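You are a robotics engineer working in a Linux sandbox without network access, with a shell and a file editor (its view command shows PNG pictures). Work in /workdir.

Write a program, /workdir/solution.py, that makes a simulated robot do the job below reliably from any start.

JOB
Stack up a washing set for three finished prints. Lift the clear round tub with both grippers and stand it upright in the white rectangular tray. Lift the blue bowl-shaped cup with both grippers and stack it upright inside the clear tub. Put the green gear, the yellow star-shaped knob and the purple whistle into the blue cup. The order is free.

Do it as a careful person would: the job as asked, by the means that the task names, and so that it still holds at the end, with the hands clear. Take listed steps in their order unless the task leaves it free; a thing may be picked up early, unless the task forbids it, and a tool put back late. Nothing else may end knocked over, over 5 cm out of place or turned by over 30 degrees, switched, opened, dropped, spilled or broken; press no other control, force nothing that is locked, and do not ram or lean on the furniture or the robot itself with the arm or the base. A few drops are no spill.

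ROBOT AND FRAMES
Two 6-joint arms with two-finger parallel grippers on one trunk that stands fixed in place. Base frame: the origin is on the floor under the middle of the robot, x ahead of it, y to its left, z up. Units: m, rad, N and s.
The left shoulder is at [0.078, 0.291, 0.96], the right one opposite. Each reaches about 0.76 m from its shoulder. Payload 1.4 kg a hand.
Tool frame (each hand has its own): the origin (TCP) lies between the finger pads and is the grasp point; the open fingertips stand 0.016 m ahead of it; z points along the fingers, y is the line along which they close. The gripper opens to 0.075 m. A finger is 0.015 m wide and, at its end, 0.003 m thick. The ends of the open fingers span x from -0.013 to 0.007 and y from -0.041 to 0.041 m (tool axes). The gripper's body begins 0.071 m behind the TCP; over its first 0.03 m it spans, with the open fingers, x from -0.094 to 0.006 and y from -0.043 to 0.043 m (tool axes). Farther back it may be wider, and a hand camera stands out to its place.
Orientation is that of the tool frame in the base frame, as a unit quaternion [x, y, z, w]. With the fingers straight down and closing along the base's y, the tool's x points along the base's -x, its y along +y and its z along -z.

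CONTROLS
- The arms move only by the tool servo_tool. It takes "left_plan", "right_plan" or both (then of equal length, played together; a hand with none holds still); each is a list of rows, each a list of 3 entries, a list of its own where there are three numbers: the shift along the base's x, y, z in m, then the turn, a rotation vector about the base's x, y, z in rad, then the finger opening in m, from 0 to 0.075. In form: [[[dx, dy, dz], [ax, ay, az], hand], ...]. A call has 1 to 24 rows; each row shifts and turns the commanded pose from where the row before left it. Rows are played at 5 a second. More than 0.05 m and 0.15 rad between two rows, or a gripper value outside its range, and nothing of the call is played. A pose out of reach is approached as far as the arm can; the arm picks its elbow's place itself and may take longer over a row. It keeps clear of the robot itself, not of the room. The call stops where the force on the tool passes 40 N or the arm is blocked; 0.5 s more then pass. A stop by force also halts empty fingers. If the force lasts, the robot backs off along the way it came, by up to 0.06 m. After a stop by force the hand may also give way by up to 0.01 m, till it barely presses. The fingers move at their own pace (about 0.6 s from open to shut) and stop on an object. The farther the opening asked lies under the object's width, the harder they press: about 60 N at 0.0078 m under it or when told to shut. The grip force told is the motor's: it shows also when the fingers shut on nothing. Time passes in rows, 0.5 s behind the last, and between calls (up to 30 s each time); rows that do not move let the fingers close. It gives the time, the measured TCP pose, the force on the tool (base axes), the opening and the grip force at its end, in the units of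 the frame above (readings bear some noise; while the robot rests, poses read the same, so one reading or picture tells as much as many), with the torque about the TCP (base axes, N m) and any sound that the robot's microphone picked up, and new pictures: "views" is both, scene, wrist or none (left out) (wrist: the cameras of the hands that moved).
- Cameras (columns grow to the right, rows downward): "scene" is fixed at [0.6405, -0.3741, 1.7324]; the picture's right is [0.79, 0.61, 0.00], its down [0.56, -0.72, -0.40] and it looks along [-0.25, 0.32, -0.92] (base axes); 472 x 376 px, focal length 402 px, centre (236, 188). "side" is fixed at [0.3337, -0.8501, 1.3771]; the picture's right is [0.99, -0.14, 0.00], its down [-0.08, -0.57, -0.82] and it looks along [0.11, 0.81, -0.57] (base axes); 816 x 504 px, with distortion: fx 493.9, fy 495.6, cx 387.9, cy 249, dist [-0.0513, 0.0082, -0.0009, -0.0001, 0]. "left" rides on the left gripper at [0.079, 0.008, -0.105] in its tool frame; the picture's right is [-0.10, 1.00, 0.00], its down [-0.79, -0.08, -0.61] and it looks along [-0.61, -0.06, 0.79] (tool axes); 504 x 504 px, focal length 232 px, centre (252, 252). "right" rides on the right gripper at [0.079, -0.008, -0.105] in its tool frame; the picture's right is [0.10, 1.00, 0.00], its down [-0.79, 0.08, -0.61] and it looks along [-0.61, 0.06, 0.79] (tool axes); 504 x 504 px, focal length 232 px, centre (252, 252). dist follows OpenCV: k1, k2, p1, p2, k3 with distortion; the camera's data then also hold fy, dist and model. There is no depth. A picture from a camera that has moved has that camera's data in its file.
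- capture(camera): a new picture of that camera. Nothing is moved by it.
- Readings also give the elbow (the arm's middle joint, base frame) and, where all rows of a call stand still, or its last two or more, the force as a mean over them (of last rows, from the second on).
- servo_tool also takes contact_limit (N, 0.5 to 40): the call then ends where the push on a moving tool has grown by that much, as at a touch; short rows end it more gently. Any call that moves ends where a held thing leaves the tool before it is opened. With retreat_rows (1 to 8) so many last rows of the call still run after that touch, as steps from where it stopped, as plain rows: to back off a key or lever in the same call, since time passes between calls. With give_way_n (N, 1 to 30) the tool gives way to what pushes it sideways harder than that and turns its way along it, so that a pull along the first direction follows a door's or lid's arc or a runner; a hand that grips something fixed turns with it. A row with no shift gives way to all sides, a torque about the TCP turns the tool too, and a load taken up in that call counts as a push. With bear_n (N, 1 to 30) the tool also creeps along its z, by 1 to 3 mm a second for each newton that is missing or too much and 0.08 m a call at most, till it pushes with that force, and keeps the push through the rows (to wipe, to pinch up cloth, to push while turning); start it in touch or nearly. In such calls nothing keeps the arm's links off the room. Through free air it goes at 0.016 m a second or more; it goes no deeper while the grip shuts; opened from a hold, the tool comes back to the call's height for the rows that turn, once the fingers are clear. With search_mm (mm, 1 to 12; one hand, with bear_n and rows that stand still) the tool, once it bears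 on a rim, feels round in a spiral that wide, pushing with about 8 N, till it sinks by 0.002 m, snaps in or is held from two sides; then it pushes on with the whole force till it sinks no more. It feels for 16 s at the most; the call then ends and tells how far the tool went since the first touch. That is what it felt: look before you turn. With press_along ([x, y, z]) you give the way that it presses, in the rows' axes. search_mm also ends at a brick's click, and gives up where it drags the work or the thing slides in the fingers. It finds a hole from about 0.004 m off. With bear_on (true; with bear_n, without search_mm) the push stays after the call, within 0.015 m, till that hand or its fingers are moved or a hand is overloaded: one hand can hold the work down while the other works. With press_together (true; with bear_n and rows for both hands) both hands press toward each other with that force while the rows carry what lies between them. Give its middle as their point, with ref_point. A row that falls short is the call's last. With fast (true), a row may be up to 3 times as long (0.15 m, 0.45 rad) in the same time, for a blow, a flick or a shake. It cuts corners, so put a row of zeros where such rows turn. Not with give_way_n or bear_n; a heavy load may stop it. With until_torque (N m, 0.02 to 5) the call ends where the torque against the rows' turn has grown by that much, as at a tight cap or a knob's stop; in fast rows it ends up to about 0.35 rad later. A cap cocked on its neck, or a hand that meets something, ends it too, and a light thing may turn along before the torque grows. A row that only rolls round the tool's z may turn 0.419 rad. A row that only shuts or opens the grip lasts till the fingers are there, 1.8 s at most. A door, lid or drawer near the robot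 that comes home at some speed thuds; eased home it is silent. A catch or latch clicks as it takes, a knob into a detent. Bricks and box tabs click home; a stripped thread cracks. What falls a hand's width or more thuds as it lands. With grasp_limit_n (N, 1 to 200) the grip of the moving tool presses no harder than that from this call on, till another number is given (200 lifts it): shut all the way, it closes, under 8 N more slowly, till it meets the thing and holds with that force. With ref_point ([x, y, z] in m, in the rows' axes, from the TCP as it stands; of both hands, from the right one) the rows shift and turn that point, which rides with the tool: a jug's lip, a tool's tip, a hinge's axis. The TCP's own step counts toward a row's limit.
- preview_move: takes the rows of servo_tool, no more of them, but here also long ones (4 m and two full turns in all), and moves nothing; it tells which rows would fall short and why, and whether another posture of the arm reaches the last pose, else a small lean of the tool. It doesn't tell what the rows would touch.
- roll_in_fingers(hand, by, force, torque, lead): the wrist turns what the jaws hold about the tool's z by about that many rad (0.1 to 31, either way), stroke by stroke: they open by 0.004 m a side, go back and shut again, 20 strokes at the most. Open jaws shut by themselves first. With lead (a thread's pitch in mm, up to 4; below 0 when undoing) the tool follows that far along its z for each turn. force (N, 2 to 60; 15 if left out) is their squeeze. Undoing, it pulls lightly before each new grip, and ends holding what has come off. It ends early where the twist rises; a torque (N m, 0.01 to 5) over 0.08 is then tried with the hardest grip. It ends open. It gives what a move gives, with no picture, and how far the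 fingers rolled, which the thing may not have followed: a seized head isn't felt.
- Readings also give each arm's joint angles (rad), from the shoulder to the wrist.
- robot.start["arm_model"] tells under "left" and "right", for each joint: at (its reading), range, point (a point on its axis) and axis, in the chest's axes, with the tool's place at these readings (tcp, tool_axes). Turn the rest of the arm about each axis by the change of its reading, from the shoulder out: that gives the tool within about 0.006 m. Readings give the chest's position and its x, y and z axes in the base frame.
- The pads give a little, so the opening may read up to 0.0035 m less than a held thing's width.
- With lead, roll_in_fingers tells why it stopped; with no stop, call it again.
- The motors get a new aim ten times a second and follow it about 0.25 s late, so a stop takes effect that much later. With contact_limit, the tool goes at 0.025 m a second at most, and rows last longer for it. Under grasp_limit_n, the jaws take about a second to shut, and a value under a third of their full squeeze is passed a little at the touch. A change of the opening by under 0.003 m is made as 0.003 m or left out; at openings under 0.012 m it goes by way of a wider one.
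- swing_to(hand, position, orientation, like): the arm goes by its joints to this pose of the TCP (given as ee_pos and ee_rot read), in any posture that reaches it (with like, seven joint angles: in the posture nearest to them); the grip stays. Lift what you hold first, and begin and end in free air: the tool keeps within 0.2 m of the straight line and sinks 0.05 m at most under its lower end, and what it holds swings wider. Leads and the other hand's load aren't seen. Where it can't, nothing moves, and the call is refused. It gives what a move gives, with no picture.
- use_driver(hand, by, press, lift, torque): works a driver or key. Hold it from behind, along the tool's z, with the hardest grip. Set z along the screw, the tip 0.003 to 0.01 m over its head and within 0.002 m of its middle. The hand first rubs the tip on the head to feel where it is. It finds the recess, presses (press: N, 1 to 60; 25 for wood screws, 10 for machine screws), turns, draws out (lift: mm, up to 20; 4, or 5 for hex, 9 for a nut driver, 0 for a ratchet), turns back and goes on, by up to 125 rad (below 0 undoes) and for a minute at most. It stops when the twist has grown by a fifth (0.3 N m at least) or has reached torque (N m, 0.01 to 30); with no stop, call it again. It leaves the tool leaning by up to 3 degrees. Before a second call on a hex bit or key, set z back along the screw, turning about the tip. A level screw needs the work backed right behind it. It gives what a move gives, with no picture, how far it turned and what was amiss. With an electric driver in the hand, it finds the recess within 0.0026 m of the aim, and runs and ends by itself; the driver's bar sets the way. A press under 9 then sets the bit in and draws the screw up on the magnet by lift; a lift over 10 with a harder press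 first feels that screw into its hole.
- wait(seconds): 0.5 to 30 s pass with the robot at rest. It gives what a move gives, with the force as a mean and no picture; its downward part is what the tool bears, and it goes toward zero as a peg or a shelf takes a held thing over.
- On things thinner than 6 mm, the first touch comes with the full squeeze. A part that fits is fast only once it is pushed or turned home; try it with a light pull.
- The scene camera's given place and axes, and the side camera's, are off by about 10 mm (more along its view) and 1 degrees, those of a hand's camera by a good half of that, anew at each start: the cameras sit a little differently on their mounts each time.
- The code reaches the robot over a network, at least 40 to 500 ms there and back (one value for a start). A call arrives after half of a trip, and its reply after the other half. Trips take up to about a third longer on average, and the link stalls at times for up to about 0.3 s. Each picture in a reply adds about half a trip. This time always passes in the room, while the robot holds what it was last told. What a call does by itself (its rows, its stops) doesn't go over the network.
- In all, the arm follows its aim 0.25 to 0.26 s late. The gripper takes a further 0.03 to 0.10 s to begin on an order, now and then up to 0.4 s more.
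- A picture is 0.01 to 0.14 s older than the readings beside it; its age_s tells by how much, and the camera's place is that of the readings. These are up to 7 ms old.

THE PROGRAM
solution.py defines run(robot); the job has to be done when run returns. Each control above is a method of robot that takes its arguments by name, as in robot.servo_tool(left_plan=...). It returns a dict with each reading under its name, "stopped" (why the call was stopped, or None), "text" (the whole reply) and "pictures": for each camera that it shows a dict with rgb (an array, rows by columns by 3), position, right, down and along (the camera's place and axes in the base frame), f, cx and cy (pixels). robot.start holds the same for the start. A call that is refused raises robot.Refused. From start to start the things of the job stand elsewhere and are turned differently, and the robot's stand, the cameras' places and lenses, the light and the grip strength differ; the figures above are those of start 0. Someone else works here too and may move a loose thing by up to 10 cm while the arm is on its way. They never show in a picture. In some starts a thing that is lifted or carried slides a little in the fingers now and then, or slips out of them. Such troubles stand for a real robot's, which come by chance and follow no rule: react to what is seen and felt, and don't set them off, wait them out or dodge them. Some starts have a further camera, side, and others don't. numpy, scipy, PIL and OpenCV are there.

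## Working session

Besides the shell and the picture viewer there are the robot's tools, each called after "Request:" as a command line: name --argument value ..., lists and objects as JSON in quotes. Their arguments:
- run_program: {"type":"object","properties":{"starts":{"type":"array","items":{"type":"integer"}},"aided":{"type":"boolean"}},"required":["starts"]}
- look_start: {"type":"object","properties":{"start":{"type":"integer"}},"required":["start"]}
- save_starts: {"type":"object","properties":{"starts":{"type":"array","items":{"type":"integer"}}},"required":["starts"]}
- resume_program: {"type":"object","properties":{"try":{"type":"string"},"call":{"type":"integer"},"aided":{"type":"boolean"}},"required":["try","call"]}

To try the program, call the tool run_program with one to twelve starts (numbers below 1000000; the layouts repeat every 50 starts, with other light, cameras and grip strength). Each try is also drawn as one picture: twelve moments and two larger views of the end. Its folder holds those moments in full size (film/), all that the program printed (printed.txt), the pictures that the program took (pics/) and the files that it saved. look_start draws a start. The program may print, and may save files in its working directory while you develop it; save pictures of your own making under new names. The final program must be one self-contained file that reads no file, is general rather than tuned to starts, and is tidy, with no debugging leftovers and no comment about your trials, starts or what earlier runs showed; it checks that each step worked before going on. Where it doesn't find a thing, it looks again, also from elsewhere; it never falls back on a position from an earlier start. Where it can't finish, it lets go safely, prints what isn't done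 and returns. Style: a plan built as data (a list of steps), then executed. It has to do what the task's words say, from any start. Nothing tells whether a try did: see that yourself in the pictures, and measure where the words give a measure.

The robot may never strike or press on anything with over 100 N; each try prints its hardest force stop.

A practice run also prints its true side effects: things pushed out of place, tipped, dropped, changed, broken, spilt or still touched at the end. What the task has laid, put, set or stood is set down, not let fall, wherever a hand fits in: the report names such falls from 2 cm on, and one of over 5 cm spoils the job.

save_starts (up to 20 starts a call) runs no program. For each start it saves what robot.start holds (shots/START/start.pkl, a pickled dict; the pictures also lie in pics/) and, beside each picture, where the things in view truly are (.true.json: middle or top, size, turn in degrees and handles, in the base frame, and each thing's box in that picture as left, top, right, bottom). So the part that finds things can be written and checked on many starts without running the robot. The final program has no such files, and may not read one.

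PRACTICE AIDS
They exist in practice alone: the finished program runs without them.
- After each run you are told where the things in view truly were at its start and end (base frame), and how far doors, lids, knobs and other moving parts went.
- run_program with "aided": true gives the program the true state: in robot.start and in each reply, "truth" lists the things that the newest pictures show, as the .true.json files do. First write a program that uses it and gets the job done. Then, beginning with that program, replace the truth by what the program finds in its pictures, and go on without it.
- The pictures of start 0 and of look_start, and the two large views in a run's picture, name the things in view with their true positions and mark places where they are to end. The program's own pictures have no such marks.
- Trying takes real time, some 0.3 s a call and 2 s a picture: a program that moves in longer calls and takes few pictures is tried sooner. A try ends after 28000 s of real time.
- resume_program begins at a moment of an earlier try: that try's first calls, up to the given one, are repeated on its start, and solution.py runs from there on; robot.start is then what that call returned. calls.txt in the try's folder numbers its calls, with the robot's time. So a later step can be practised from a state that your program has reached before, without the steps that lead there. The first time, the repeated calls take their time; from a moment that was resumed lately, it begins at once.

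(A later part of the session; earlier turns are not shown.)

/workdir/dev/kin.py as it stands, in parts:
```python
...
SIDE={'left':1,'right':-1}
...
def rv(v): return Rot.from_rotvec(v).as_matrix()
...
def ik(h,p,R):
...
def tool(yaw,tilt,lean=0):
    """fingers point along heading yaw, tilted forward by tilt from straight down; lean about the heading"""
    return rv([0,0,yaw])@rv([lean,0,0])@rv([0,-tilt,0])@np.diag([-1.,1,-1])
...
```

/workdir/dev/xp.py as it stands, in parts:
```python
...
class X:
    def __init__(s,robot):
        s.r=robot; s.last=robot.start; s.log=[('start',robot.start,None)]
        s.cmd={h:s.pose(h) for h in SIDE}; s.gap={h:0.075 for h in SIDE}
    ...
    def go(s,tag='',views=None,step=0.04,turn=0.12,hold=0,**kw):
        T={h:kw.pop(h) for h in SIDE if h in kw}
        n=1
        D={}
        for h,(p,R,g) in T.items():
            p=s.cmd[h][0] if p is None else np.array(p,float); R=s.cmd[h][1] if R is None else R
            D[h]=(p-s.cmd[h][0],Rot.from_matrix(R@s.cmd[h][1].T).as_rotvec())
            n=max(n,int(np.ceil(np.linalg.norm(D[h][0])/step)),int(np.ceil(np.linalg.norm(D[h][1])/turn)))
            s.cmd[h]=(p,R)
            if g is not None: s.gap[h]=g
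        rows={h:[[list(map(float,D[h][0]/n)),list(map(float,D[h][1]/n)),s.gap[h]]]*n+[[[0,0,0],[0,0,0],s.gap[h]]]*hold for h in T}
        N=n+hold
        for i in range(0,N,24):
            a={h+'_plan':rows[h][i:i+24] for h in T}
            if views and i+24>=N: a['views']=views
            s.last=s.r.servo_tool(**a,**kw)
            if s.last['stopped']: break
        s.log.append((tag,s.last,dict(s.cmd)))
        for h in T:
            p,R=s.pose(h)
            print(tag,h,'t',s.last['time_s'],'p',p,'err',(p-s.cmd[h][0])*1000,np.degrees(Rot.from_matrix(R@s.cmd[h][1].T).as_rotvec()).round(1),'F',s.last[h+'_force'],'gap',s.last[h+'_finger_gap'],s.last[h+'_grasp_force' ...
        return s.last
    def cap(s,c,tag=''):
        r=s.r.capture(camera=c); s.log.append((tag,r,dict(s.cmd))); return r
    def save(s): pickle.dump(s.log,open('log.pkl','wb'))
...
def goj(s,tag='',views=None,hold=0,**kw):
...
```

View /workdir/v/a.png

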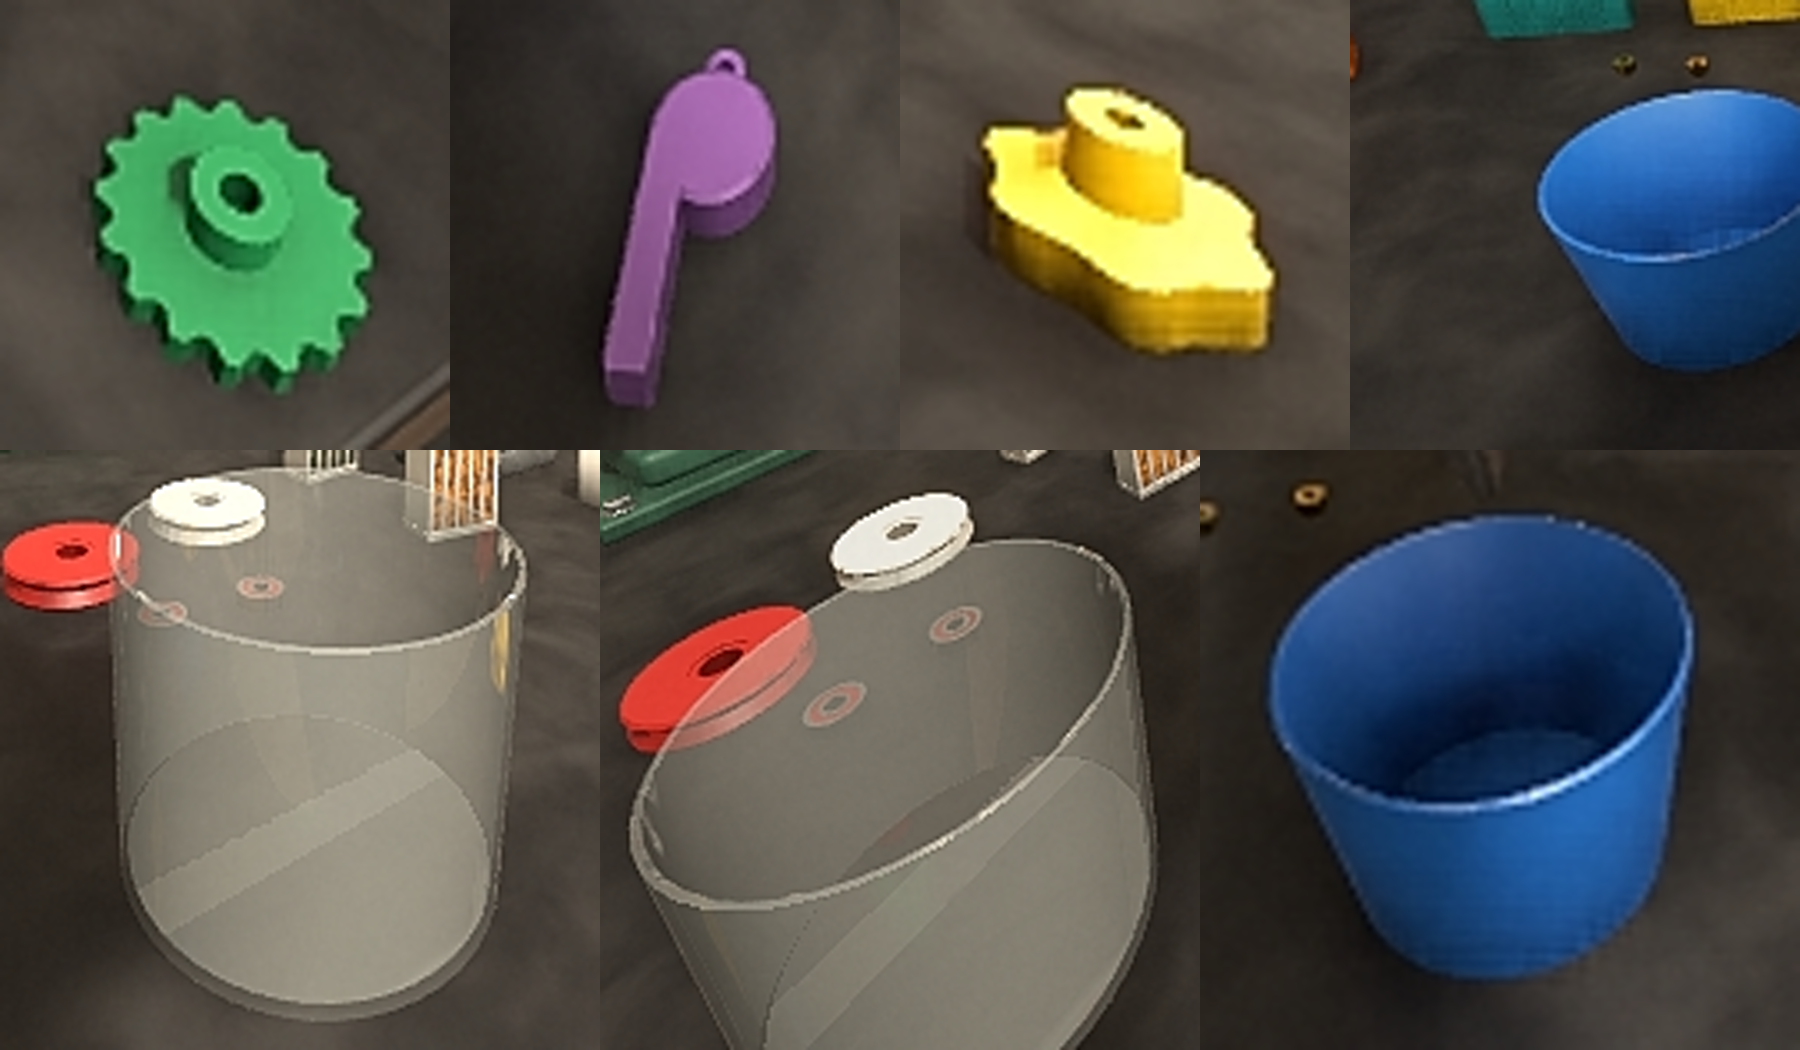

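```bash
cd /workdir && cat > dev/see0.py <<'E'
import numpy as np,cv2
from kin import *
HUE={'cup':(200,235),'gear':(125,165),'knob':(38,65),'whistle':(265,315)}
AX={'cup':(-1,0,1),'gear':(-.5,1,-.5),'knob':(.5,.5,-1),'whistle':(.5,-1,.5)}
DIRS=np.c_[np.cos(np.arange(24)*np.pi/12),np.sin(np.arange(24)*np.pi/12)]
def blobs(rgb,name):
    f=rgb.astype(np.float32); hsv=cv2.cvtColor(cv2.GaussianBlur(f,(0,0),0.8)/255,cv2.COLOR_RGB2HSV)
    lo,hi=HUE[name]; m=(hsv[...,0]>lo)&(hsv[...,0]<hi)&(hsv[...,1]>(0.45 if name=='knob' else 0.3))&(hsv[...,2]>0.12)
    n,lab,st,cen=cv2.connectedComponentsWithStats(m.astype(np.uint8))
    ch=f@np.array(AX[name],np.float32); out=[]
    for i in range(1,n):
        x,y,w,h,a=st[i]
        if a<25: continue
        x0,y0=max(x-5,0),max(y-5,0); sl=np.s_[y0:y+h+5,x0:x+w+5]
        own=(lab[sl]==i).astype(np.uint8); near=cv2.dilate(own,np.ones((3,3)))
        c=ch[sl]; bg=np.median(c[near==0]) if (near==0).any() else 0
        c=np.clip(c-bg,0,None)*near; top=cv2.dilate(cv2.blur(c,(2,2)) ,np.ones((5,5)))
        s=np.maximum(c/np.maximum(top,8),cv2.erode(own,np.ones((3,3))))
        k=4; big=cv2.resize(s,None,fx=k,fy=k,interpolation=cv2.INTER_LINEAR)>0.5
        cs=cv2.findContours(big.astype(np.uint8),cv2.RETR_EXTERNAL,cv2.CHAIN_APPROX_NONE)[0]
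        if not cs: continue
        p=(max(cs,key=cv2.contourArea)[:,0]+0.5)/k+[x0,y0]
        out.append(dict(p=p,area=a,cen=cen[i]+0.5))
    return out
def ring(r,z,n=48,c=(0,0),ph=0):
    a=np.arange(n)*2*np.pi/n+ph; return np.c_[c[0]+r*np.cos(a),c[1]+r*np.sin(a),np.full(n,z)]
def proj(P,pos,Rc,pic):
    v=(P-pos)@Rc; return v[:,:2]/np.maximum(v[:,2:],1e-3)*pic['f']+[pic['cx'],pic['cy']]
def camR(pic): return Rot.from_matrix(np.c_[pic['right'],pic['down'],pic['along']]).as_matrix()
E
cat > dev/an2.py <<'E'
import pickle,sys
sys.path.insert(0,'/workdir/dev')
from see0 import *
from scipy.optimize import least_squares
np.set_printoptions(precision=1,suppress=True,linewidth=170)
NM={'cup':'weighing cup','gear':'printed gear','knob':'printed knob','whistle':'printed whistle'}
def shape(n,S):
    if n=='cup': return np.r_[ring(S[0],.06),ring(S[1],0)]
    if n=='gear': return np.r_[ring(S[2],0),ring(S[2],S[3]),ring(S[4],.018)]
    if n=='knob':
        a=np.arange(72)*np.pi/36; r=S[5]+S[6]*np.cos(6*(a-S[7]*100)); o=np.c_[r*np.cos(a),r*np.sin(a),0*a]
        return np.r_[o,o+[0,0,S[8]],ring(S[9],.026)]
    if n=='whistle':
        o=np.r_[ring(S[10],0,24,(S[11],0)),[[S[12],S[13],0],[S[12],S[14],0]]]
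        return np.r_[o,o+[0,0,.016],ring(.004,.006,12,(S[15],S[16])),ring(.004,.010,12,(S[15],S[16]))]
S0=np.array([.0415,.033,.025,.008,.009,.018,.002,0,.012,.008,.012,-.013,.025,.012,.004,-.027,0])
obs=[]
for run in sys.argv[1:]:
    log=pickle.load(open(run+'/log.pkl','rb'))
    T={t['name']:t for l in log for t in l[1].get('truth',[]) if 'centre' in t}
    for i,(tag,r,cmd) in enumerate(log):
        if tag!='cap': continue
        h=list(r['pictures'])[0]; pic=r['pictures'][h]; m=log[i-1][1]
        p=np.array(m[h+'_ee_pos']); R=Rot.from_quat(m[h+'_ee_rot']).as_matrix()
        o=[]
        for n in NM:
            t=T[NM[n]]; c=np.array(t['centre']); u=proj(c[None],pic['position'],camR(pic),pic)[0]
            mp=proj(shape(n,S0)@rv([0,0,np.radians(t['yaw'])]).T+[c[0],c[1],.75],pic['position'],camR(pic),pic)
            A=cv2.contourArea(cv2.convexHull(mp.astype(np.float32)))
            B=[b for b in blobs(pic['rgb'],n) if np.linalg.norm(b['cen']-u)<35 and 0.6<cv2.contourArea(cv2.convexHull(b['p'].astype(np.float32)))/A<1.4 and b['p'].min()>2 and b['p'].max()<502 and b['p'][:,1].max()<228]
            if len(B)==1: o.append((n,t,(B[0]['p']@DIRS.T).max(0)))
        if len(o)>=3 and 'cup' in [k[0] for k in o]: obs.append(dict(run=run,h=h,pic=pic,p=p,R=R,o=o,q=np.delete(m[h+'_joint angles'],2)))
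print(len(obs))
def res1(ob,e,S):
    dR=rv(e[3:]); pos=ob['p']+e[:3]+dR@(ob['pic']['position']-ob['p']); Rc=dR@camR(ob['pic'])
    return np.concatenate([(proj(shape(n,S)@rv([0,0,np.radians(t['yaw'])]).T+[*t['centre'][:2],.75],pos,Rc,ob['pic'])@DIRS.T).max(0)-sup for n,t,sup in ob['o']])
E_=np.zeros((len(obs),6)); S=S0.copy()
for k,ob in enumerate(obs): E_[k]=least_squares(lambda e:res1(ob,e,S),E_[k],loss='soft_l1',x_scale=.01).x
from scipy.sparse import lil_matrix
ns=[len(ob['o'])*24 for ob in obs]; J=lil_matrix((sum(ns),len(S)+6*len(obs)),dtype=int); J[:,:len(S)]=1; a=0
for k,n in enumerate(ns): J[a:a+n,len(S)+6*k:len(S)+6*k+6]=1; a+=n
r=least_squares(lambda x:np.concatenate([res1(ob,x[len(S):].reshape(-1,6)[k],x[:len(S)]) for k,ob in enumerate(obs)]),np.r_[S,E_.ravel()],jac_sparsity=J,loss='soft_l1',f_scale=.5,x_scale=.01,max_nfev=60)
S=r.x[:len(S)];E_=r.x[len(S):].reshape(-1,6)
print(S*1000,np.median(np.abs(r.fun)))
for ob,e in zip(obs,E_):
    print(ob['run'][-1],ob['h'][0],len(ob['o']),'q',np.degrees(ob['q']).round(0),'dp',e[:3]*1000,'dr',np.degrees(e[3:]),'tool dp',ob['R'].T@e[:3]*1000,'dr',np.degrees(ob['R'].T@e[3:]),'rms %.2f'%res1(ob,e,S).std())
E
time python3 dev/an2.py runs/003_start0 runs/003_start2
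```

```text
15
[ 42.6  34.4  24.8   7.2   7.7  20.5  -1.   -0.2  10.9   6.7  11.7  13.1  28.7   1.6  -1.1 -23.5   8.2] 0.3042422298476879
0 l 4 q [ 32.   5. 107.  37.  99.  18.] dp [-11.7   7.6   4. ] dr [-1.   0.2 -0.6] tool dp [  8.8   5.  -10.4] dr [ 1.2 -0.   0. ] rms 0.66
0 l 4 q [ 42.  39.  58.  71. 109.  28.] dp [-10.7   4.1   4.2] dr [-0.9  0.8 -0. ] tool dp [ 9.3  2.8 -7.4] dr [ 1.   0.6 -0.2] rms 0.75
0 l 4 q [  5.   2. 102.  46.  81. -11.] dp [-8.7  8.2  6.5] dr [-1.2 -0.7 -0.7] tool dp [  5.7   4.5 -11.5] dr [ 1.2 -1.   0.2] rms 0.45
0 l 4 q [19. 27. 81. 53. 88. -4.] dp [-8.9  9.   7. ] dr [-1.5 -0.5 -0.4] tool dp [  8.7   4.7 -10.6] dr [ 1.3 -1.1 -0. ] rms 0.44
0 l 3 q [ 15.  -0. 106.  51. 103.  22.] dp [-13.2   0.6   7.5] dr [-0.9 -0.2 -0.4] tool dp [  8.3   3.3 -12.3] dr [ 1.  -0.1 -0. ] rms 0.45
0 r 3 q [ 47.  48.  36.  65.  94. -14.] dp [ -2.7 -10.2 -16.5] dr [ 1.9  3.1 -3.7] tool dp [17.1 -0.4  9.5] dr [-1.3  0.8  5. ] rms 0.61
0 r 3 q [ 15.  38.  69.  41.  65. -21.] dp [-0.8 -5.1 -5. ] dr [ 1.9  5.  -3.5] tool dp [ 6.1 -3.7  0.8] dr [-1.5  1.5  6. ] rms 2.83
0 r 3 q [  4.  41.  57.  55.  57. -32.] dp [ 0.2 -5.5 -2.4] dr [ 2.5  5.2 -3.6] tool dp [ 4.  -4.2 -1.3] dr [-1.7  0.9  6.5] rms 2.77
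2 l 4 q [ 32.   5. 107.  37.  99.  18.] dp [-2.6 -0.2  0.9] dr [-0.1 -2.2  2. ] tool dp [ 1.6 -0.8 -2.1] dr [-1.3 -2.2 -1.4] rms 0.60
2 l 4 q [ 11.  42.  43.  73.  83. -10.] dp [1.9 1.4 1.3] dr [ 0.3 -0.6  1.1] tool dp [-1.6  1.9 -0.8] dr [-0.9 -0.5 -0.8] rms 0.71
2 l 3 q [15. 29. 76. 48. 92. 21.] dp [-1.5 -1.7  1.8] dr [ 0.7 -1.5  1.6] tool dp [ 0.8 -1.8 -2.1] dr [-1.1 -1.7 -1. ] rms 0.60
2 l 4 q [  6.   2. 102.  46.  81. -11.] dp [-0.3 -0.2  4.9] dr [ 0.7 -0.6  1.7] tool dp [-2.4 -0.5 -4.3] dr [-1.6 -0.4 -1. ] rms 0.55
2 r 3 q [ 61.  31.  83.  28. 125.  21.] dp [ 25.3 -13.8 -23.7] dr [-4.2  2.6 -1.8] tool dp [  8.9 -17.3  31.8] dr [ 2.6  4.3 -1.5] rms 0.61
2 r 4 q [  5.  42.  55.  56.  57. -31.] dp [  4.    8.7 -23.5] dr [-0.1  6.1 -2. ] tool dp [ 8.5 -1.4 23.9] dr [-1.6  3.7  5. ] rms 0.64
2 r 3 q [ 19.  38.  63.  39.  70. -32.] dp [  6.7   3.7 -23.4] dr [-1.7  5.5 -2.2] tool dp [11.2 -0.6 21.9] dr [-1.5  4.8  3.7] rms 0.58
real	0m5.422s
user	0m5.417s
sys	0m0.410s
```

```bash
cd /workdir && cat > dev/sfm.py <<'E'
import pickle,sys
sys.path.insert(0,'/workdir/dev')
from see0 import *
from scipy.optimize import least_squares
import scipy.sparse as sp, scipy.sparse.linalg as spl
np.set_printoptions(precision=1,suppress=True,linewidth=170)
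NM={'cup':'weighing cup','gear':'printed gear','knob':'printed knob'}
def shape(n,S):
    if n=='cup': return np.r_[ring(S[0],.06),ring(S[1],0)]
    if n=='gear': return np.r_[ring(S[2],0),ring(S[2],S[3]),ring(S[4],.018)]
    if n=='knob': return np.r_[ring(S[5],0),ring(S[5],S[6]),ring(S[7],.026)]
S0=np.array([.042,.034,.025,.008,.008,.0195,.012,.008])
run=sys.argv[1]
log=pickle.load(open(run+'/log.pkl','rb'))
T={t['name']:t for l in log for t in l[1].get('truth',[]) if 'centre' in t}
V=[]; sift=cv2.SIFT_create(1500,contrastThreshold=0.02)
mask=np.full((504,504),255,np.uint8); cv2.fillPoly(mask,[np.array([[165,205],[325,205],[430,340],[400,410],[345,440],[340,504],[155,504],[120,420],[65,345]])],0)
for i,(tag,r,cmd) in enumerate(log):
    if tag!='cap': continue
    h=list(r['pictures'])[0]; pic=r['pictures'][h]; m=log[i-1][1]
    p=np.array(m[h+'_ee_pos']); R=Rot.from_quat(m[h+'_ee_rot']).as_matrix(); o=[]
    for n in NM:
        t=T[NM[n]]; c=np.array(t['centre']); u=proj(c[None],pic['position'],camR(pic),pic)[0]
        mp=proj(shape(n,S0)+[c[0],c[1],.75],pic['position'],camR(pic),pic)
        A=cv2.contourArea(cv2.convexHull(mp.astype(np.float32)))
        B=[b for b in blobs(pic['rgb'],n) if np.linalg.norm(b['cen']-u)<35 and 0.7<cv2.contourArea(cv2.convexHull(b['p'].astype(np.float32)))/A<1.3 and b['p'].min()>2 and b['p'].max()<502 and b['p'][:,1].max()<225]
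        if len(B)==1: o.append((n,t,(B[0]['p']@DIRS.T).max(0)))
    kp,de=sift.detectAndCompute(cv2.cvtColor(pic['rgb'],cv2.COLOR_RGB2GRAY),mask)
    xy=(np.array([k.pt for k in kp])+0.25-252)/pic['f']
    V.append(dict(h=h,pic=pic,p=p,R=R,o=o,q=np.delete(m[h+'_joint angles'],2),xy=xy,de=de,pos=pic['position'],Rc=camR(pic)))
par={}
def find(a):
    while par.setdefault(a,a)!=a: a=par[a]
    return a
bf=cv2.BFMatcher()
for i in range(len(V)):
    for j in range(i):
        a,b=V[i],V[j]
        m=[x for x,y in bf.knnMatch(a['de'],b['de'],k=2) if x.distance<.72*y.distance]
        if len(m)<20: continue
        A=a['xy'][[x.queryIdx for x in m]];B=b['xy'][[x.trainIdx for x in m]]
        E_,inl=cv2.findEssentialMat(A,B,np.eye(3),cv2.RANSAC,.999,1/232)
        if inl is None or inl.sum()<18: continue
        for x,k in zip(m,inl[:,0]):
            if k: par[find((i,x.queryIdx))]=find((j,x.trainIdx))
tr={}
for a in list(par): tr.setdefault(find(a),[]).append(a)
X=[];O=[]
for t in tr.values():
    if len(t)<3 or len({i for i,_ in t})<len(t): continue
    A=np.zeros((3,3));b=np.zeros(3)
    for i,k in t:
        d=V[i]['Rc']@np.r_[V[i]['xy'][k],1]; d/=np.linalg.norm(d); M=np.eye(3)-np.outer(d,d); A+=M;b+=M@V[i]['pos']
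    x=np.linalg.solve(A+1e-9*np.eye(3),b)
    v=np.array([(x-V[i]['pos'])@V[i]['Rc'] for i,k in t])
    if v[:,2].min()<.12 or np.abs(v[:,:2]/v[:,2:]-[V[i]['xy'][k] for i,k in t]).max()>.2: continue
    O+=[(i,len(X),*V[i]['xy'][k]) for i,k in t]; X.append(x)
X=np.array(X);O=np.array(O);ci=O[:,0].astype(int);pi=O[:,1].astype(int); n=len(V)
print(len(X),len(O),np.bincount(ci))
def cams(E):
    dR=Rot.from_rotvec(E[:,3:]).as_matrix()
    return np.array([v['p']+e[:3]+d@(v['pos']-v['p']) for v,e,d in zip(V,E,dR)]),np.array([d@v['Rc'] for v,d in zip(V,dR)])
oi=np.concatenate([[i]*24*len(v['o']) for i,v in enumerate(V)]).astype(int)
def res(E,X,S):
    P,R=cams(E); v=np.einsum('ni,nij->nj',X[pi]-P[ci],R[ci]); r=((v[:,:2]/np.maximum(v[:,2:],.02)-O[:,2:])*232).ravel()
    ro=np.concatenate([(proj(shape(nm,S)+[*t['centre'][:2],.75],P[i],R[i],v['pic'])@DIRS.T).max(0)-sup for i,v in enumerate(V) for nm,t,sup in v['o']])
    return np.r_[r,ro]
E=np.zeros((n,6));S=S0.copy(); rc=np.r_[np.repeat(ci,2),oi]; rp=np.repeat(pi,2); N=len(rc)
for it in range(40):
    r=res(E,X,S); sc=max(0.5,8*0.8**it); w=1/np.sqrt(1+(r/sc)**2); ii=[];jj=[];vv=[]
    for k in range(6):
        e=E.copy();e[:,k]+=1e-6; ii+=[np.arange(N)];jj+=[rc*6+k];vv+=[(res(e,X,S)-r)/1e-6*w]
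    for k in range(3):
        x=X.copy();x[:,k]+=1e-6; ii+=[np.arange(len(rp))];jj+=[6*n+rp*3+k];vv+=[((res(E,x,S)-r)/1e-6*w)[:len(rp)]]
    for k in range(1,len(S)):
        s=S.copy();s[k]+=1e-6; ii+=[np.arange(N)];jj+=[np.full(N,6*n+X.size+k)];vv+=[(res(E,X,s)-r)/1e-6*w]
    J=sp.csr_matrix((np.concatenate(vv),(np.concatenate(ii),np.concatenate(jj))),shape=(N,6*n+X.size+len(S))); J.eliminate_zeros()
    H=J.T@J; d=spl.spsolve((H+sp.diags(H.diagonal()*1e-5+10)).tocsc(),-J.T@(r*w))
    E+=d[:6*n].reshape(-1,6);X+=d[6*n:-len(S)].reshape(-1,3);S+=d[-len(S):]
print('med',np.median(np.abs(r[:len(rp)])),np.median(np.abs(r[len(rp):])),S*1000)
cnt=np.bincount(ci[np.abs(r[:len(rp)]).reshape(-1,2).max(1)<1],minlength=n)
out=[dict(h=v['h'],q=v['q'],p=v['p'],R=v['R'],e=e,n=c,pic=v['pic']) for v,e,c in zip(V,E,cnt)]
pickle.dump(out,open(run+'/sfm.pkl','wb'))
if len(sys.argv)>2:
  for o in out[::2]: print(o['h'][0],o['n'],'q',np.degrees(o['q']).round(0),'dp',o['e'][:3]*1000,'dr',np.degrees(o['e'][3:]),'tool dp',o['R'].T@o['e'][:3]*1000,'dr',np.degrees(o['R'].T@o['e'][3:]))
E
time python3 dev/sfm.py runs/003_start0 v; python3 dev/sfm.py runs/003_start2
```

```text
641 2506 [  1  31  33  19   4  37   7  30  46  42  26  14  25  68  16  51  33  22   3  58  18  15 104  55  85  99  87 116  24  55 112  90 185 192  53 132 105  45  64  39 138  67
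  43  17]
med 0.13570851007357376 0.24787212956618987 [42.  34.5 24.7  7.2  1.2 21.3 10.   6.8]
l 1 q [ 8. 38. 61. 67. 97. 35.] dp [-10.6   0.1   7. ] dr [-1.8  0.5  1.6] tool dp [ 7.1  4.6 -9.5] dr [ 0.9  1.1 -1.9]
l 33 q [ 45.  35.  58.  62.  93. -18.] dp [ 0.  19.   2.1] dr [-2.6  1.  -1. ] tool dp [14.8  9.9 -6.9] dr [ 2.2 -1.9 -0.3]
l 3 q [ 21.  24.  72.  78. 100.  24.] dp [-11.    1.7   9.3] dr [-1.7  0.   0.2] tool dp [  9.2   3.5 -10.7] dr [ 1.6  0.2 -0.5]
l 6 q [49. 39. 57. 43. 99. 18.] dp [-19.1  11.9   4.9] dr [-0.1  0.6 -0.5] tool dp [ 13.4   0.5 -18.7] dr [0.6 0.5 0.1]
l 37 q [ 32.   5. 107.  37.  99.  18.] dp [-11.4   7.9   3. ] dr [-1.1  0.1 -0.6] tool dp [ 9.1  5.4 -9.4] dr [ 1.3 -0.1 -0. ]
l 24 q [ 47.  45.  46.  73.  87. -14.] dp [ 1.4 18.   2.9] dr [-2.8  1.  -0.6] tool dp [13.6 10.1 -6.8] dr [ 2.3 -2.  -0.1]
l 24 q [ 42.  39.  58.  71. 109.  28.] dp [-10.8   4.9   3.3] dr [-1.   0.7 -0.1] tool dp [ 9.9  3.4 -6.5] dr [ 1.1  0.4 -0.2]
l 16 q [ 27.  15. 109.   7.  85.   2.] dp [-7.5 13.1 -0.7] dr [-0.9  0.  -1.1] tool dp [ 8.5  7.5 -9.9] dr [ 1.4 -0.3  0.2]
l 33 q [44. 20. 88. 34. 86. -9.] dp [-1.9 21.3 -0.3] dr [-2.2  0.6 -1.2] tool dp [ 14.8  11.1 -10.8] dr [ 2.1 -1.5 -0.2]
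l 3 q [ 15.  -0. 106.  51. 103.  22.] dp [-11.7   0.7   5.7] dr [-1.1 -0.  -0.3] tool dp [  7.8   3.1 -10. ] dr [ 1.2  0.2 -0.2]
l 17 q [ 52.  34.  67.  56. 102.   3.] dp [-4.8 19.   3.5] dr [-2.4  1.2 -0.8] tool dp [14.9 10.4 -8.2] dr [ 2.6 -1.  -0.4]
r 85 q [43. 36. 66. 65. 94. -7.] dp [ -1.2  -9.3 -10.6] dr [ 0.9  2.9 -4.7] tool dp [10.2 -4.2  9. ] dr [-1.7  1.7  5.1]
r 71 q [ 39.  33.  66.  63.  92. -29.] dp [ -2.2  -7.7 -11.6] dr [ 1.3  3.2 -4.3] tool dp [10.8  1.2  9.1] dr [-2.3  0.9  5. ]
r 75 q [ 15.  38.  69.  41.  65. -21.] dp [-1.1 -5.4 -8.2] dr [ 2.6  4.8 -3.4] tool dp [ 8.4 -4.2  3. ] dr [-1.9  0.9  6.1]
r 23 q [ 61.  30.  83.  29. 124.  20.] dp [  5.3  -8.9 -15.2] dr [ 2.1  2.9 -2. ] tool dp [11.9 -7.1 12.1] dr [-0.8  2.2  3.4]
r 103 q [42. 38. 55. 63. 88. -1.] dp [ -1.   -8.6 -10.5] dr [ 1.   3.9 -4.1] tool dp [10.4 -5.7  6.7] dr [-1.4  2.   5.2]
r 159 q [ 38.  18.  88.  47.  97. -10.] dp [ -1.   -7.6 -10.8] dr [ 2.1  3.3 -3.8] tool dp [10.4 -2.7  7.8] dr [-1.9  1.6  4.9]
r 47 q [  4.  41.  57.  55.  57. -32.] dp [-0.9 -3.6 -7. ] dr [ 3.2  4.9 -3.4] tool dp [ 6.7 -3.   2.8] dr [-2.1  0.3  6.4]
r 90 q [ 22.  38.  57.  67.  81. -38.] dp [-2.  -5.5 -9.9] dr [ 2.   3.6 -4.4] tool dp [ 8.9 -0.1  7.3] dr [-2.3  0.3  5.6]
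r 52 q [ 46.  15.  88.  33.  85. -20.] dp [  0.6  -7.7 -14.4] dr [ 1.3  4.8 -2.6] tool dp [15.1 -1.3  6.2] dr [-1.9  1.4  5.2]
r 118 q [43. 18. 95. 38. 96. -6.] dp [ -0.4  -8.6 -10.8] dr [ 1.8  3.7 -3.6] tool dp [11.1 -4.2  7. ] dr [-1.7  1.9  4.8]
r 37 q [ 14.  15.  96.  53.  87. -20.] dp [-0.7 -3.6 -8.7] dr [ 2.6  2.6 -4.4] tool dp [ 4.9 -2.2  7.8] dr [-2.3  1.   5.2]
503 2011 [  0  34  38  20   1  23  34  49  60  72  32  29  33  66  29  60  40  54  13  36  21  20  83  30  66  63  52  42  32  25  74  64 108 118  36  97  90  38  50  25  98  29
  21   6]
med 0.11738153386755079 0.3274053387397444 [42.  35.1 24.8  6.7  8.7 21.4 10.2  7.1]
real	0m44.869s
user	0m47.220s
sys	0m0.734s
```

```bash
cd /workdir && cat > dev/an3.py <<'E'
import pickle,sys
sys.path.insert(0,'/workdir/dev')
from see0 import *
from scipy.optimize import least_squares
np.set_printoptions(precision=1,suppress=True,linewidth=170)
def grav(h,q):
    def U(q):
        p,R,sh,el,j4,W=fk(h,q,True)
        return 9.81*(1.5*(sh+el)[2]/2+1.0*(el+j4)[2]/2+.45*(j4+W)[2]/2+.4*W[2]+.7*(W+R[:,2]*.07)[2])
    return np.array([(U(q+1e-5*np.eye(6)[i])-U(q))/1e-5 for i in range(6)])
for run in sys.argv[1:]:
  D=pickle.load(open(run+'/sfm.pkl','rb'))
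  for h in SIDE:
    d=[o for o in D if o['h']==h and o['n']>=14]; G=[grav(h,o['q']) for o in d]
    def res(x,mode):
        out=[]
        for o,g in zip(d,G):
            q=ik(h,o['p'],o['R'])[0]
            dq=x[:6]-(x[12:18]*g if mode>0 else 0)
            p,R=fk(h,q+dq); dR=R@rv(x[9:12])@o['R'].T
            if mode>1: p=p+x[18:21]
            cp=p+R@(o['R'].T@(o['pic']['position']-o['p'])+x[6:9])
            dRt=rv(o['e'][3:]); cpt=o['p']+o['e'][:3]+dRt@(o['pic']['position']-o['p'])
            out.append(np.r_[(cp-cpt)*1000,np.degrees(Rot.from_matrix(dR@dRt.T).as_rotvec())*4])
        return np.array(out)
    for mode in (0,1):
        sig=np.r_[[.05]*6,[.004]*3,[.008]*3,[.01]*6,[.01]*3]
        r=least_squares(lambda x:np.r_[res(x,mode).ravel(),x/sig],np.zeros(21),loss='soft_l1',x_scale=sig); x=r.x
        e=res(x,mode); 
        print(run[-1],h,len(d),'dq',np.degrees(x[:6]),'mount',x[6:9]*1000,np.degrees(x[9:12]),'flex',x[12:18]*1000,'rms',e.std(0)/[1,1,1,4,4,4])
    print('  tcp err',np.array([fk(h,o['q']+x[:6]-x[12:18]*g)[0]-o['p'] for o,g in zip(d,G)])[::4].ravel()*1000)
E
python3 dev/an3.py runs/003_start0 runs/003_start2
```

```text
0 left 16 dq [-0.8  0.6 -0.3 -0.2 -2.2 -0.7] mount [ 11.3   5.3 -10. ] [-0.3 -0.8 -0.1] flex [0. 0. 0. 0. 0. 0.] rms [1.3 3.7 2.8 0.5 0.3 0.2]
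0 left 16 dq [-0.7  0.  -1.9 -0.1 -2.1 -0.7] mount [11.7  5.6 -9.1] [-0.3 -0.8 -0.1] flex [0.  1.  4.3 4.2 2.4 0. ] rms [1.4 3.7 3.1 0.6 0.2 0.2]
  tcp err [ 2.6 -0.6 -1.7  1.2  1.  -2.1  0.9 -1.1 -3.3  1.5 -0.2 -1.4]
0 right 22 dq [-1.2  0.6 -0.1  1.7 -2.   3.9] mount [ 1.1 -4.4  5.5] [-0.  -0.2  0.1] flex [0. 0. 0. 0. 0. 0.] rms [2.8 1.3 1.9 0.1 0.4 0.2]
0 right 22 dq [-1.2  0.5  0.2  1.5 -2.   3.9] mount [ 1.3 -4.3  6.1] [-0.1 -0.2  0.1] flex [-0.   0.2 -1.5  8.8  4.9  0. ] rms [2.8 1.3 1.9 0.2 0.3 0.2]
  tcp err [-4.2 -4.6 -3.7 -6.6 -4.7 -4.8 -4.  -5.4 -4.9 -7.3 -3.5 -3.  -3.6 -5.6 -7.4 -7.2 -0.7 -3. ]
2 left 19 dq [ 0.9  1.2 -1.3  0.4  2.3  1.7] mount [-3.7 -0.9 -4.8] [ 0.   0.1 -0. ] flex [0. 0. 0. 0. 0. 0.] rms [2.1 2.1 4.7 0.4 0.5 0.3]
2 left 19 dq [ 0.9  0.1 -4.9  0.7  2.4  1.7] mount [-3.4 -0.8 -3.9] [ 0.1  0.1 -0. ] flex [ 0.   2.  10.8 -4.   5.3  0. ] rms [2.  2.1 4.1 0.4 0.6 0.3]
  tcp err [ 2.8 -1.9 -1.8 -0.2 -3.7 -5.7  0.2 -3.  -3.6  3.1 -3.8 -0.5  2.6 -3.1 -1.1]
2 right 21 dq [-1.   1.4 -1.6  5.2 -0.3  1.5] mount [-10.1 -13.3  25.6] [-0.5  0.1  0.2] flex [0. 0. 0. 0. 0. 0.] rms [ 4.9  4.5 20.2  0.6  0.4  0.3]
2 right 21 dq [-1.1  2.4 -7.2  5.5 -0.4  1.4] mount [ -9.6 -12.9  27. ] [-0.5  0.1  0.2] flex [-0.  -1.6 16.2  3.4  2.3  0. ] rms [ 4.6  4.4 20.1  0.7  0.3  0.3]
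  tcp err [ -7.6 -14.5  -1.7 -11.9 -10.9  -8.6  -7.5 -15.6  -5.6 -13.7  -8.5  -6.2  -5.3 -14.3 -15.  -12.7  -7.6  -1.5]
```

```bash
cd /workdir && sed -i "s/^            print(tag,h,'t'/            if s.v: print(tag,h,'t'/; s/^        print(tag,h,'t'/        if s.v or s.last['stopped']: print(tag,h,'t'/; s/s.r=robot;/s.r=robot; s.v=False;/" dev/xp.py && cat > solution.py <<'E'
import sys,os
sys.path.insert(0,'/workdir/dev')
from xp import *
def run(robot):
    x=X(robot)
    d=np.radians
    home={h:(np.array([0.45,0.25*SIDE[h],1.10]),tool(0,d(75)),None) for h in SIDE}
    try:
        x.goj('home',**home)
        for g in (0.075,0.05,0.025,0.004):
            x.go('g',left=(None,None,g),right=(None,None,g),hold=3,views='wrist')
        x.goj('a',left=([0.40,0.045,0.965],tool(d(-75),d(85)),0.075),right=([0.40,-0.06,0.90],tool(d(15),0),0.0),hold=2)
        x.cap('left','side')
        x.goj('a',right=([0.40,-0.06,0.90],tool(d(-30),0),0.0),hold=2)
        x.cap('left','side')
        x.goj('a',right=([0.40,-0.08,0.90],tool(d(105),0),0.0),hold=2)
        x.cap('left','side')
    finally:
        x.save()
E
python3 - <<'E'
import sys; sys.path.insert(0,'/workdir/dev')
from xp import *
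d=np.radians
print(ik('left',np.array([0.40,0.045,0.965]),tool(d(-75),d(85))),ik('right',np.array([0.40,-0.08,0.90]),tool(d(105),0)),ik('right',np.array([0.40,-0.06,0.90]),tool(d(-30),0)))
E
```

```text
(array([ 0.3197,  0.1863,  2.4449, -0.9025,  0.5872, -0.1318]), np.float64(0.28292370883956)) (array([ 0.674 ,  0.6088,  1.3466,  1.1863,  1.5708, -1.1586]), np.float64(0.07694839511499446)) (array([0.523 , 0.6775, 1.2343, 1.2298, 1.5708, 1.0466]), np.float64(0.06243649459780487))
```

Request:
run_program --starts '[1]'

```text
start 1: the program ran to its end; ended at 21 s after 11 calls; force stops 0; side effects: none; picture: runs/004_start1/film.png
truly, at the start (base frame, m): wash tub middle [0.73, 0.003, 0.795], turned -102.0 degrees; done output tray top [0.658, -0.232, 0.753], turned 83.0 degrees; weighing cup middle [0.8, 0.173, 0.78], turned -86.0 degrees; wash tub top [0.73, 0.003, 0.752], turned -102.0 degrees; printed gear middle [0.705, 0.237, 0.759], turned 54.0 degrees; printed knob middle [0.607, -0.002, 0.763], turned -123.0 degrees; printed whistle middle [0.566, 0.1, 0.758], turned 146.0 degrees
truly, at the end (base frame, m): wash tub middle [0.73, 0.003, 0.795], turned -102.0 degrees; done output tray top [0.658, -0.232, 0.753], turned 83.0 degrees; weighing cup middle [0.8, 0.173, 0.78], turned -86.0 degrees; wash tub top [0.73, 0.003, 0.752], turned -102.0 degrees; printed gear middle [0.705, 0.237, 0.759], turned 54.0 degrees; printed knob middle [0.607, -0.002, 0.763], turned -123.0 degrees; printed whistle middle [0.566, 0.1, 0.758], turned 146.0 degrees; output tray middle [0.658, -0.232, 0.77], turned 83.0 degrees
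```

```bash
cd /workdir && ls runs/004_start1/pics/*.png | xargs -n1 basename | tr '\n' ' '; python3 - <<'E'
import cv2,numpy as np,pickle
log=pickle.load(open('runs/004_start1/log.pkl','rb'))
g=lambda im:(255*(im/255.)**0.6).astype(np.uint8)[:,:,::-1]
A=[g(l[1]['pictures']['left']['rgb']) for l in log if l[0]=='g']
B=[g(l[1]['pictures']['left']['rgb']) for l in log if l[0]=='side']
a=np.hstack([cv2.resize(x[200:420,70:430],None,fx=2.5,fy=2.5,interpolation=cv2.INTER_CUBIC) for x in (A[0],A[3])])
b=np.hstack([cv2.resize(x[0:300,100:400],None,fx=2,fy=2,interpolation=cv2.INTER_CUBIC) for x in B])
cv2.imwrite('v/a.png',np.vstack([a,b]))
E
```

```text
000_left.png 000_right.png 000_scene.png 000_side.png 002_left.png 002_right.png 003_left.png 003_right.png 005_left.png 005_right.png 006_left.png 006_right.png 009_left.png 011_left.png 014_left.png 
```

View /workdir/v/a.png

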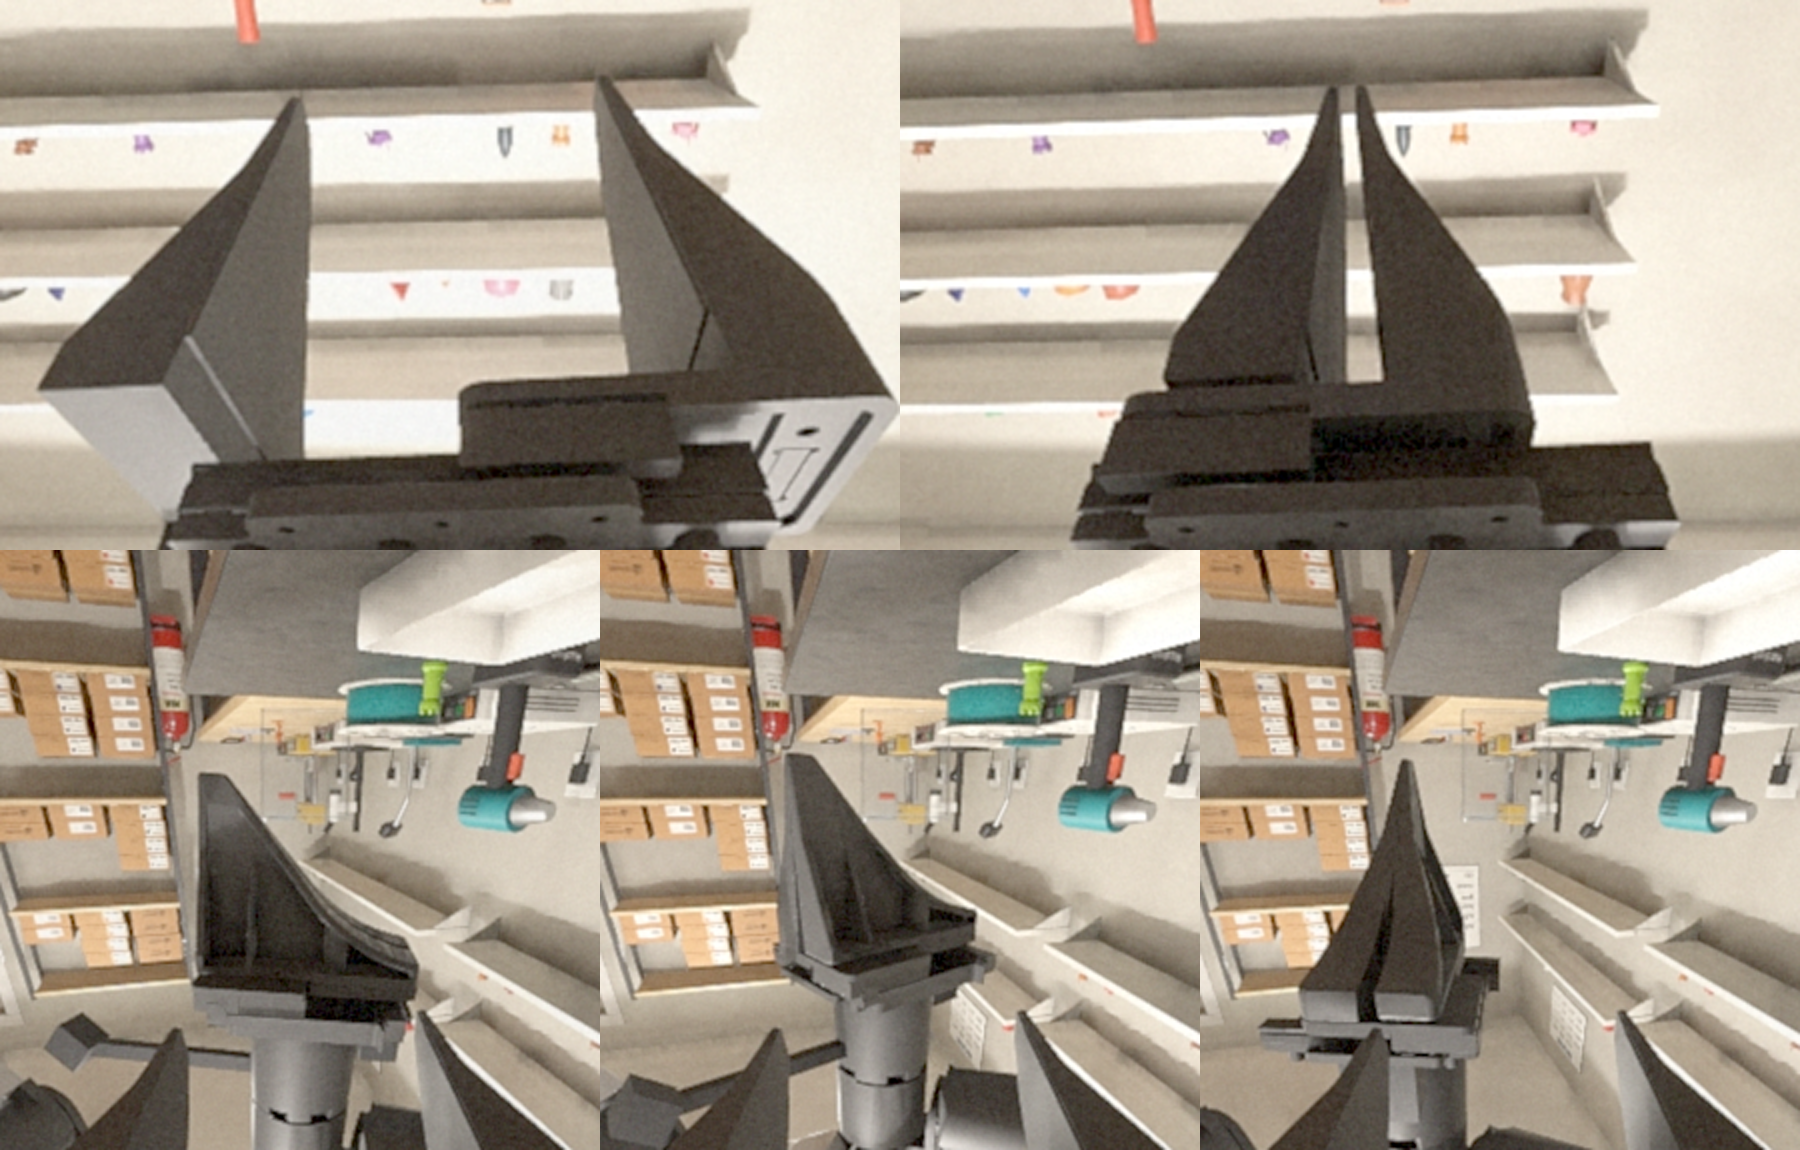

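```bash
cd /workdir && cat > dev/fing.py <<'E'
import pickle,sys
sys.path.insert(0,'/workdir/dev')
from see0 import *
from scipy.optimize import least_squares
from scipy.ndimage import map_coordinates,distance_transform_edt as edt
np.set_printoptions(precision=1,suppress=True,linewidth=170)
log=pickle.load(open('runs/004_start1/log.pkl','rb'))
ZO=np.array([.015,.008,0,-.008,-.016,-.028,-.040,-.048,-.054]); ZB=np.array([.015,.005,-.01,-.025,-.04])
t0=np.array([2,3,4,6,8,12,16,19,20])*1e-3; xb0=np.array([-5,-11,-21,-31,-41])*1e-3
ims=[]
for l in log:
    if l[0]!='g': continue
    for h in SIDE:
        r=l[1]; pic=r['pictures'][h]; p=np.array(r[h+'_ee_pos']); R=Rot.from_quat(r[h+'_ee_rot']).as_matrix()
        g=cv2.cvtColor(pic['rgb'],cv2.COLOR_RGB2GRAY).astype(np.float32)
        ims.append(dict(h=h,pic=pic,gap=r[h+'_finger_gap'],c=R.T@(pic['position']-p),Rc=R.T@camR(pic),g=cv2.GaussianBlur(g,(0,0),.7)))
print([(i['gap'],i['c']*1000) for i in ims[:2]],ims[0]['Rc'].round(4).tolist(),ims[1]['Rc'].round(4).tolist())
def model(im,x):
    t=x[:9];xb=x[9:14];tip=x[14]; e=x[15:21] if im['h']=='left' else x[21:27]
    U=[];N=[]
    for s in(-1,1):
        z=np.linspace(.013,-.053,30); o=lambda z:np.c_[0*z+.006,s*(im['gap']/2+np.interp(-z,-ZO,t)),z]
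        zb=np.linspace(.012,-.038,20); b=lambda z:np.c_[np.interp(-z,-ZB,xb),s*im['gap']/2+0*z,z]
        pr=lambda P:proj(P,im['c']+e[:3],rv(e[3:])@im['Rc'],im['pic'])
        for f,zz,sg in((o,z,s),(b,zb,-s)):
            u=pr(f(zz)); d=pr(f(zz-.002))-pr(f(zz+.002)); n=np.c_[d[:,1],-d[:,0]]; n*=np.sign(n[:,:1])*sg/np.linalg.norm(n,axis=1)[:,None]; U+=[u];N+=[n]
        U+=[np.repeat(pr(np.array([[.005,s*(im['gap']/2+.001),.016]])),4,0)];N+=[np.array([[0,-1.]]*4)]
    return np.concatenate(U),np.concatenate(N)
x=np.r_[t0,xb0,0,np.zeros(12)]
for rng in (14,10,6,4,3,2,2):
    tg=[]
    for im in ims:
        u,n=model(im,x); s=np.arange(-rng,rng+.01,.25)
        pp=u[:,None]+s[None,:,None]*n[:,None]-.5
        f=lambda q:map_coordinates(im['g'],[q[...,1],q[...,0]],order=1)
        gr=f(pp+.75*n[:,None])-f(pp-.75*n[:,None]); k=gr.argmax(1)
        tg.append((u+s[k,None]*n,n,gr.max(1)>12))
    def res(x): return np.concatenate([((model(im,x)[0]-t)*n).sum(1)*w for im,(t,n,w) in zip(ims,tg)]+[x[18:21]/.006,x[24:27]/.006,(x[:9]-t0)/.003,(x[9:14]-xb0)/.003])
    r=least_squares(res,x,loss='cauchy',f_scale=max(.4,rng/5),x_scale=.001); x=r.x
print(x[:9]*1000,x[9:14]*1000,x[15:18]*1000,np.degrees(x[18:21]),x[21:24]*1000,np.degrees(x[24:27]),np.median(abs(r.fun)))
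out=[]
for im in (ims[0],ims[5]):
    v=cv2.resize(im['pic']['rgb'][200:420,70:430,::-1],None,fx=2.5,fy=2.5,interpolation=cv2.INTER_CUBIC)
    for u in model(im,x)[0]: cv2.circle(v,tuple(((u-[70,200])*2.5).astype(int)),1,(0,0,255),-1)
    out.append(v)
cv2.imwrite('v/a.png',np.hstack(out))
E
python3 dev/fing.py
```

```text
[(0.075, array([  78.9,    8.4, -104.8])), (0.075, array([  78.8,   -7.4, -104.3]))] [[-0.0954, -0.7868, -0.6097], [0.9954, -0.0757, -0.0581], [-0.0004, -0.6125, 0.7905]] [[0.0994, -0.7864, -0.6096], [0.995, 0.0773, 0.0626], [-0.0021, -0.6128, 0.7902]]
[ 2.6  3.9  5.2  6.5  8.8 14.  19.  22.2 24.4] [ -4.  -14.6 -24.1 -32.2 -41.3] [ 6.5  0.8 -3.4] [ 0.   0.5 -0.5] [ 8.4  2.8 -3.5] [-0.1  0.1 -0.7] 0.24493907192017494
```

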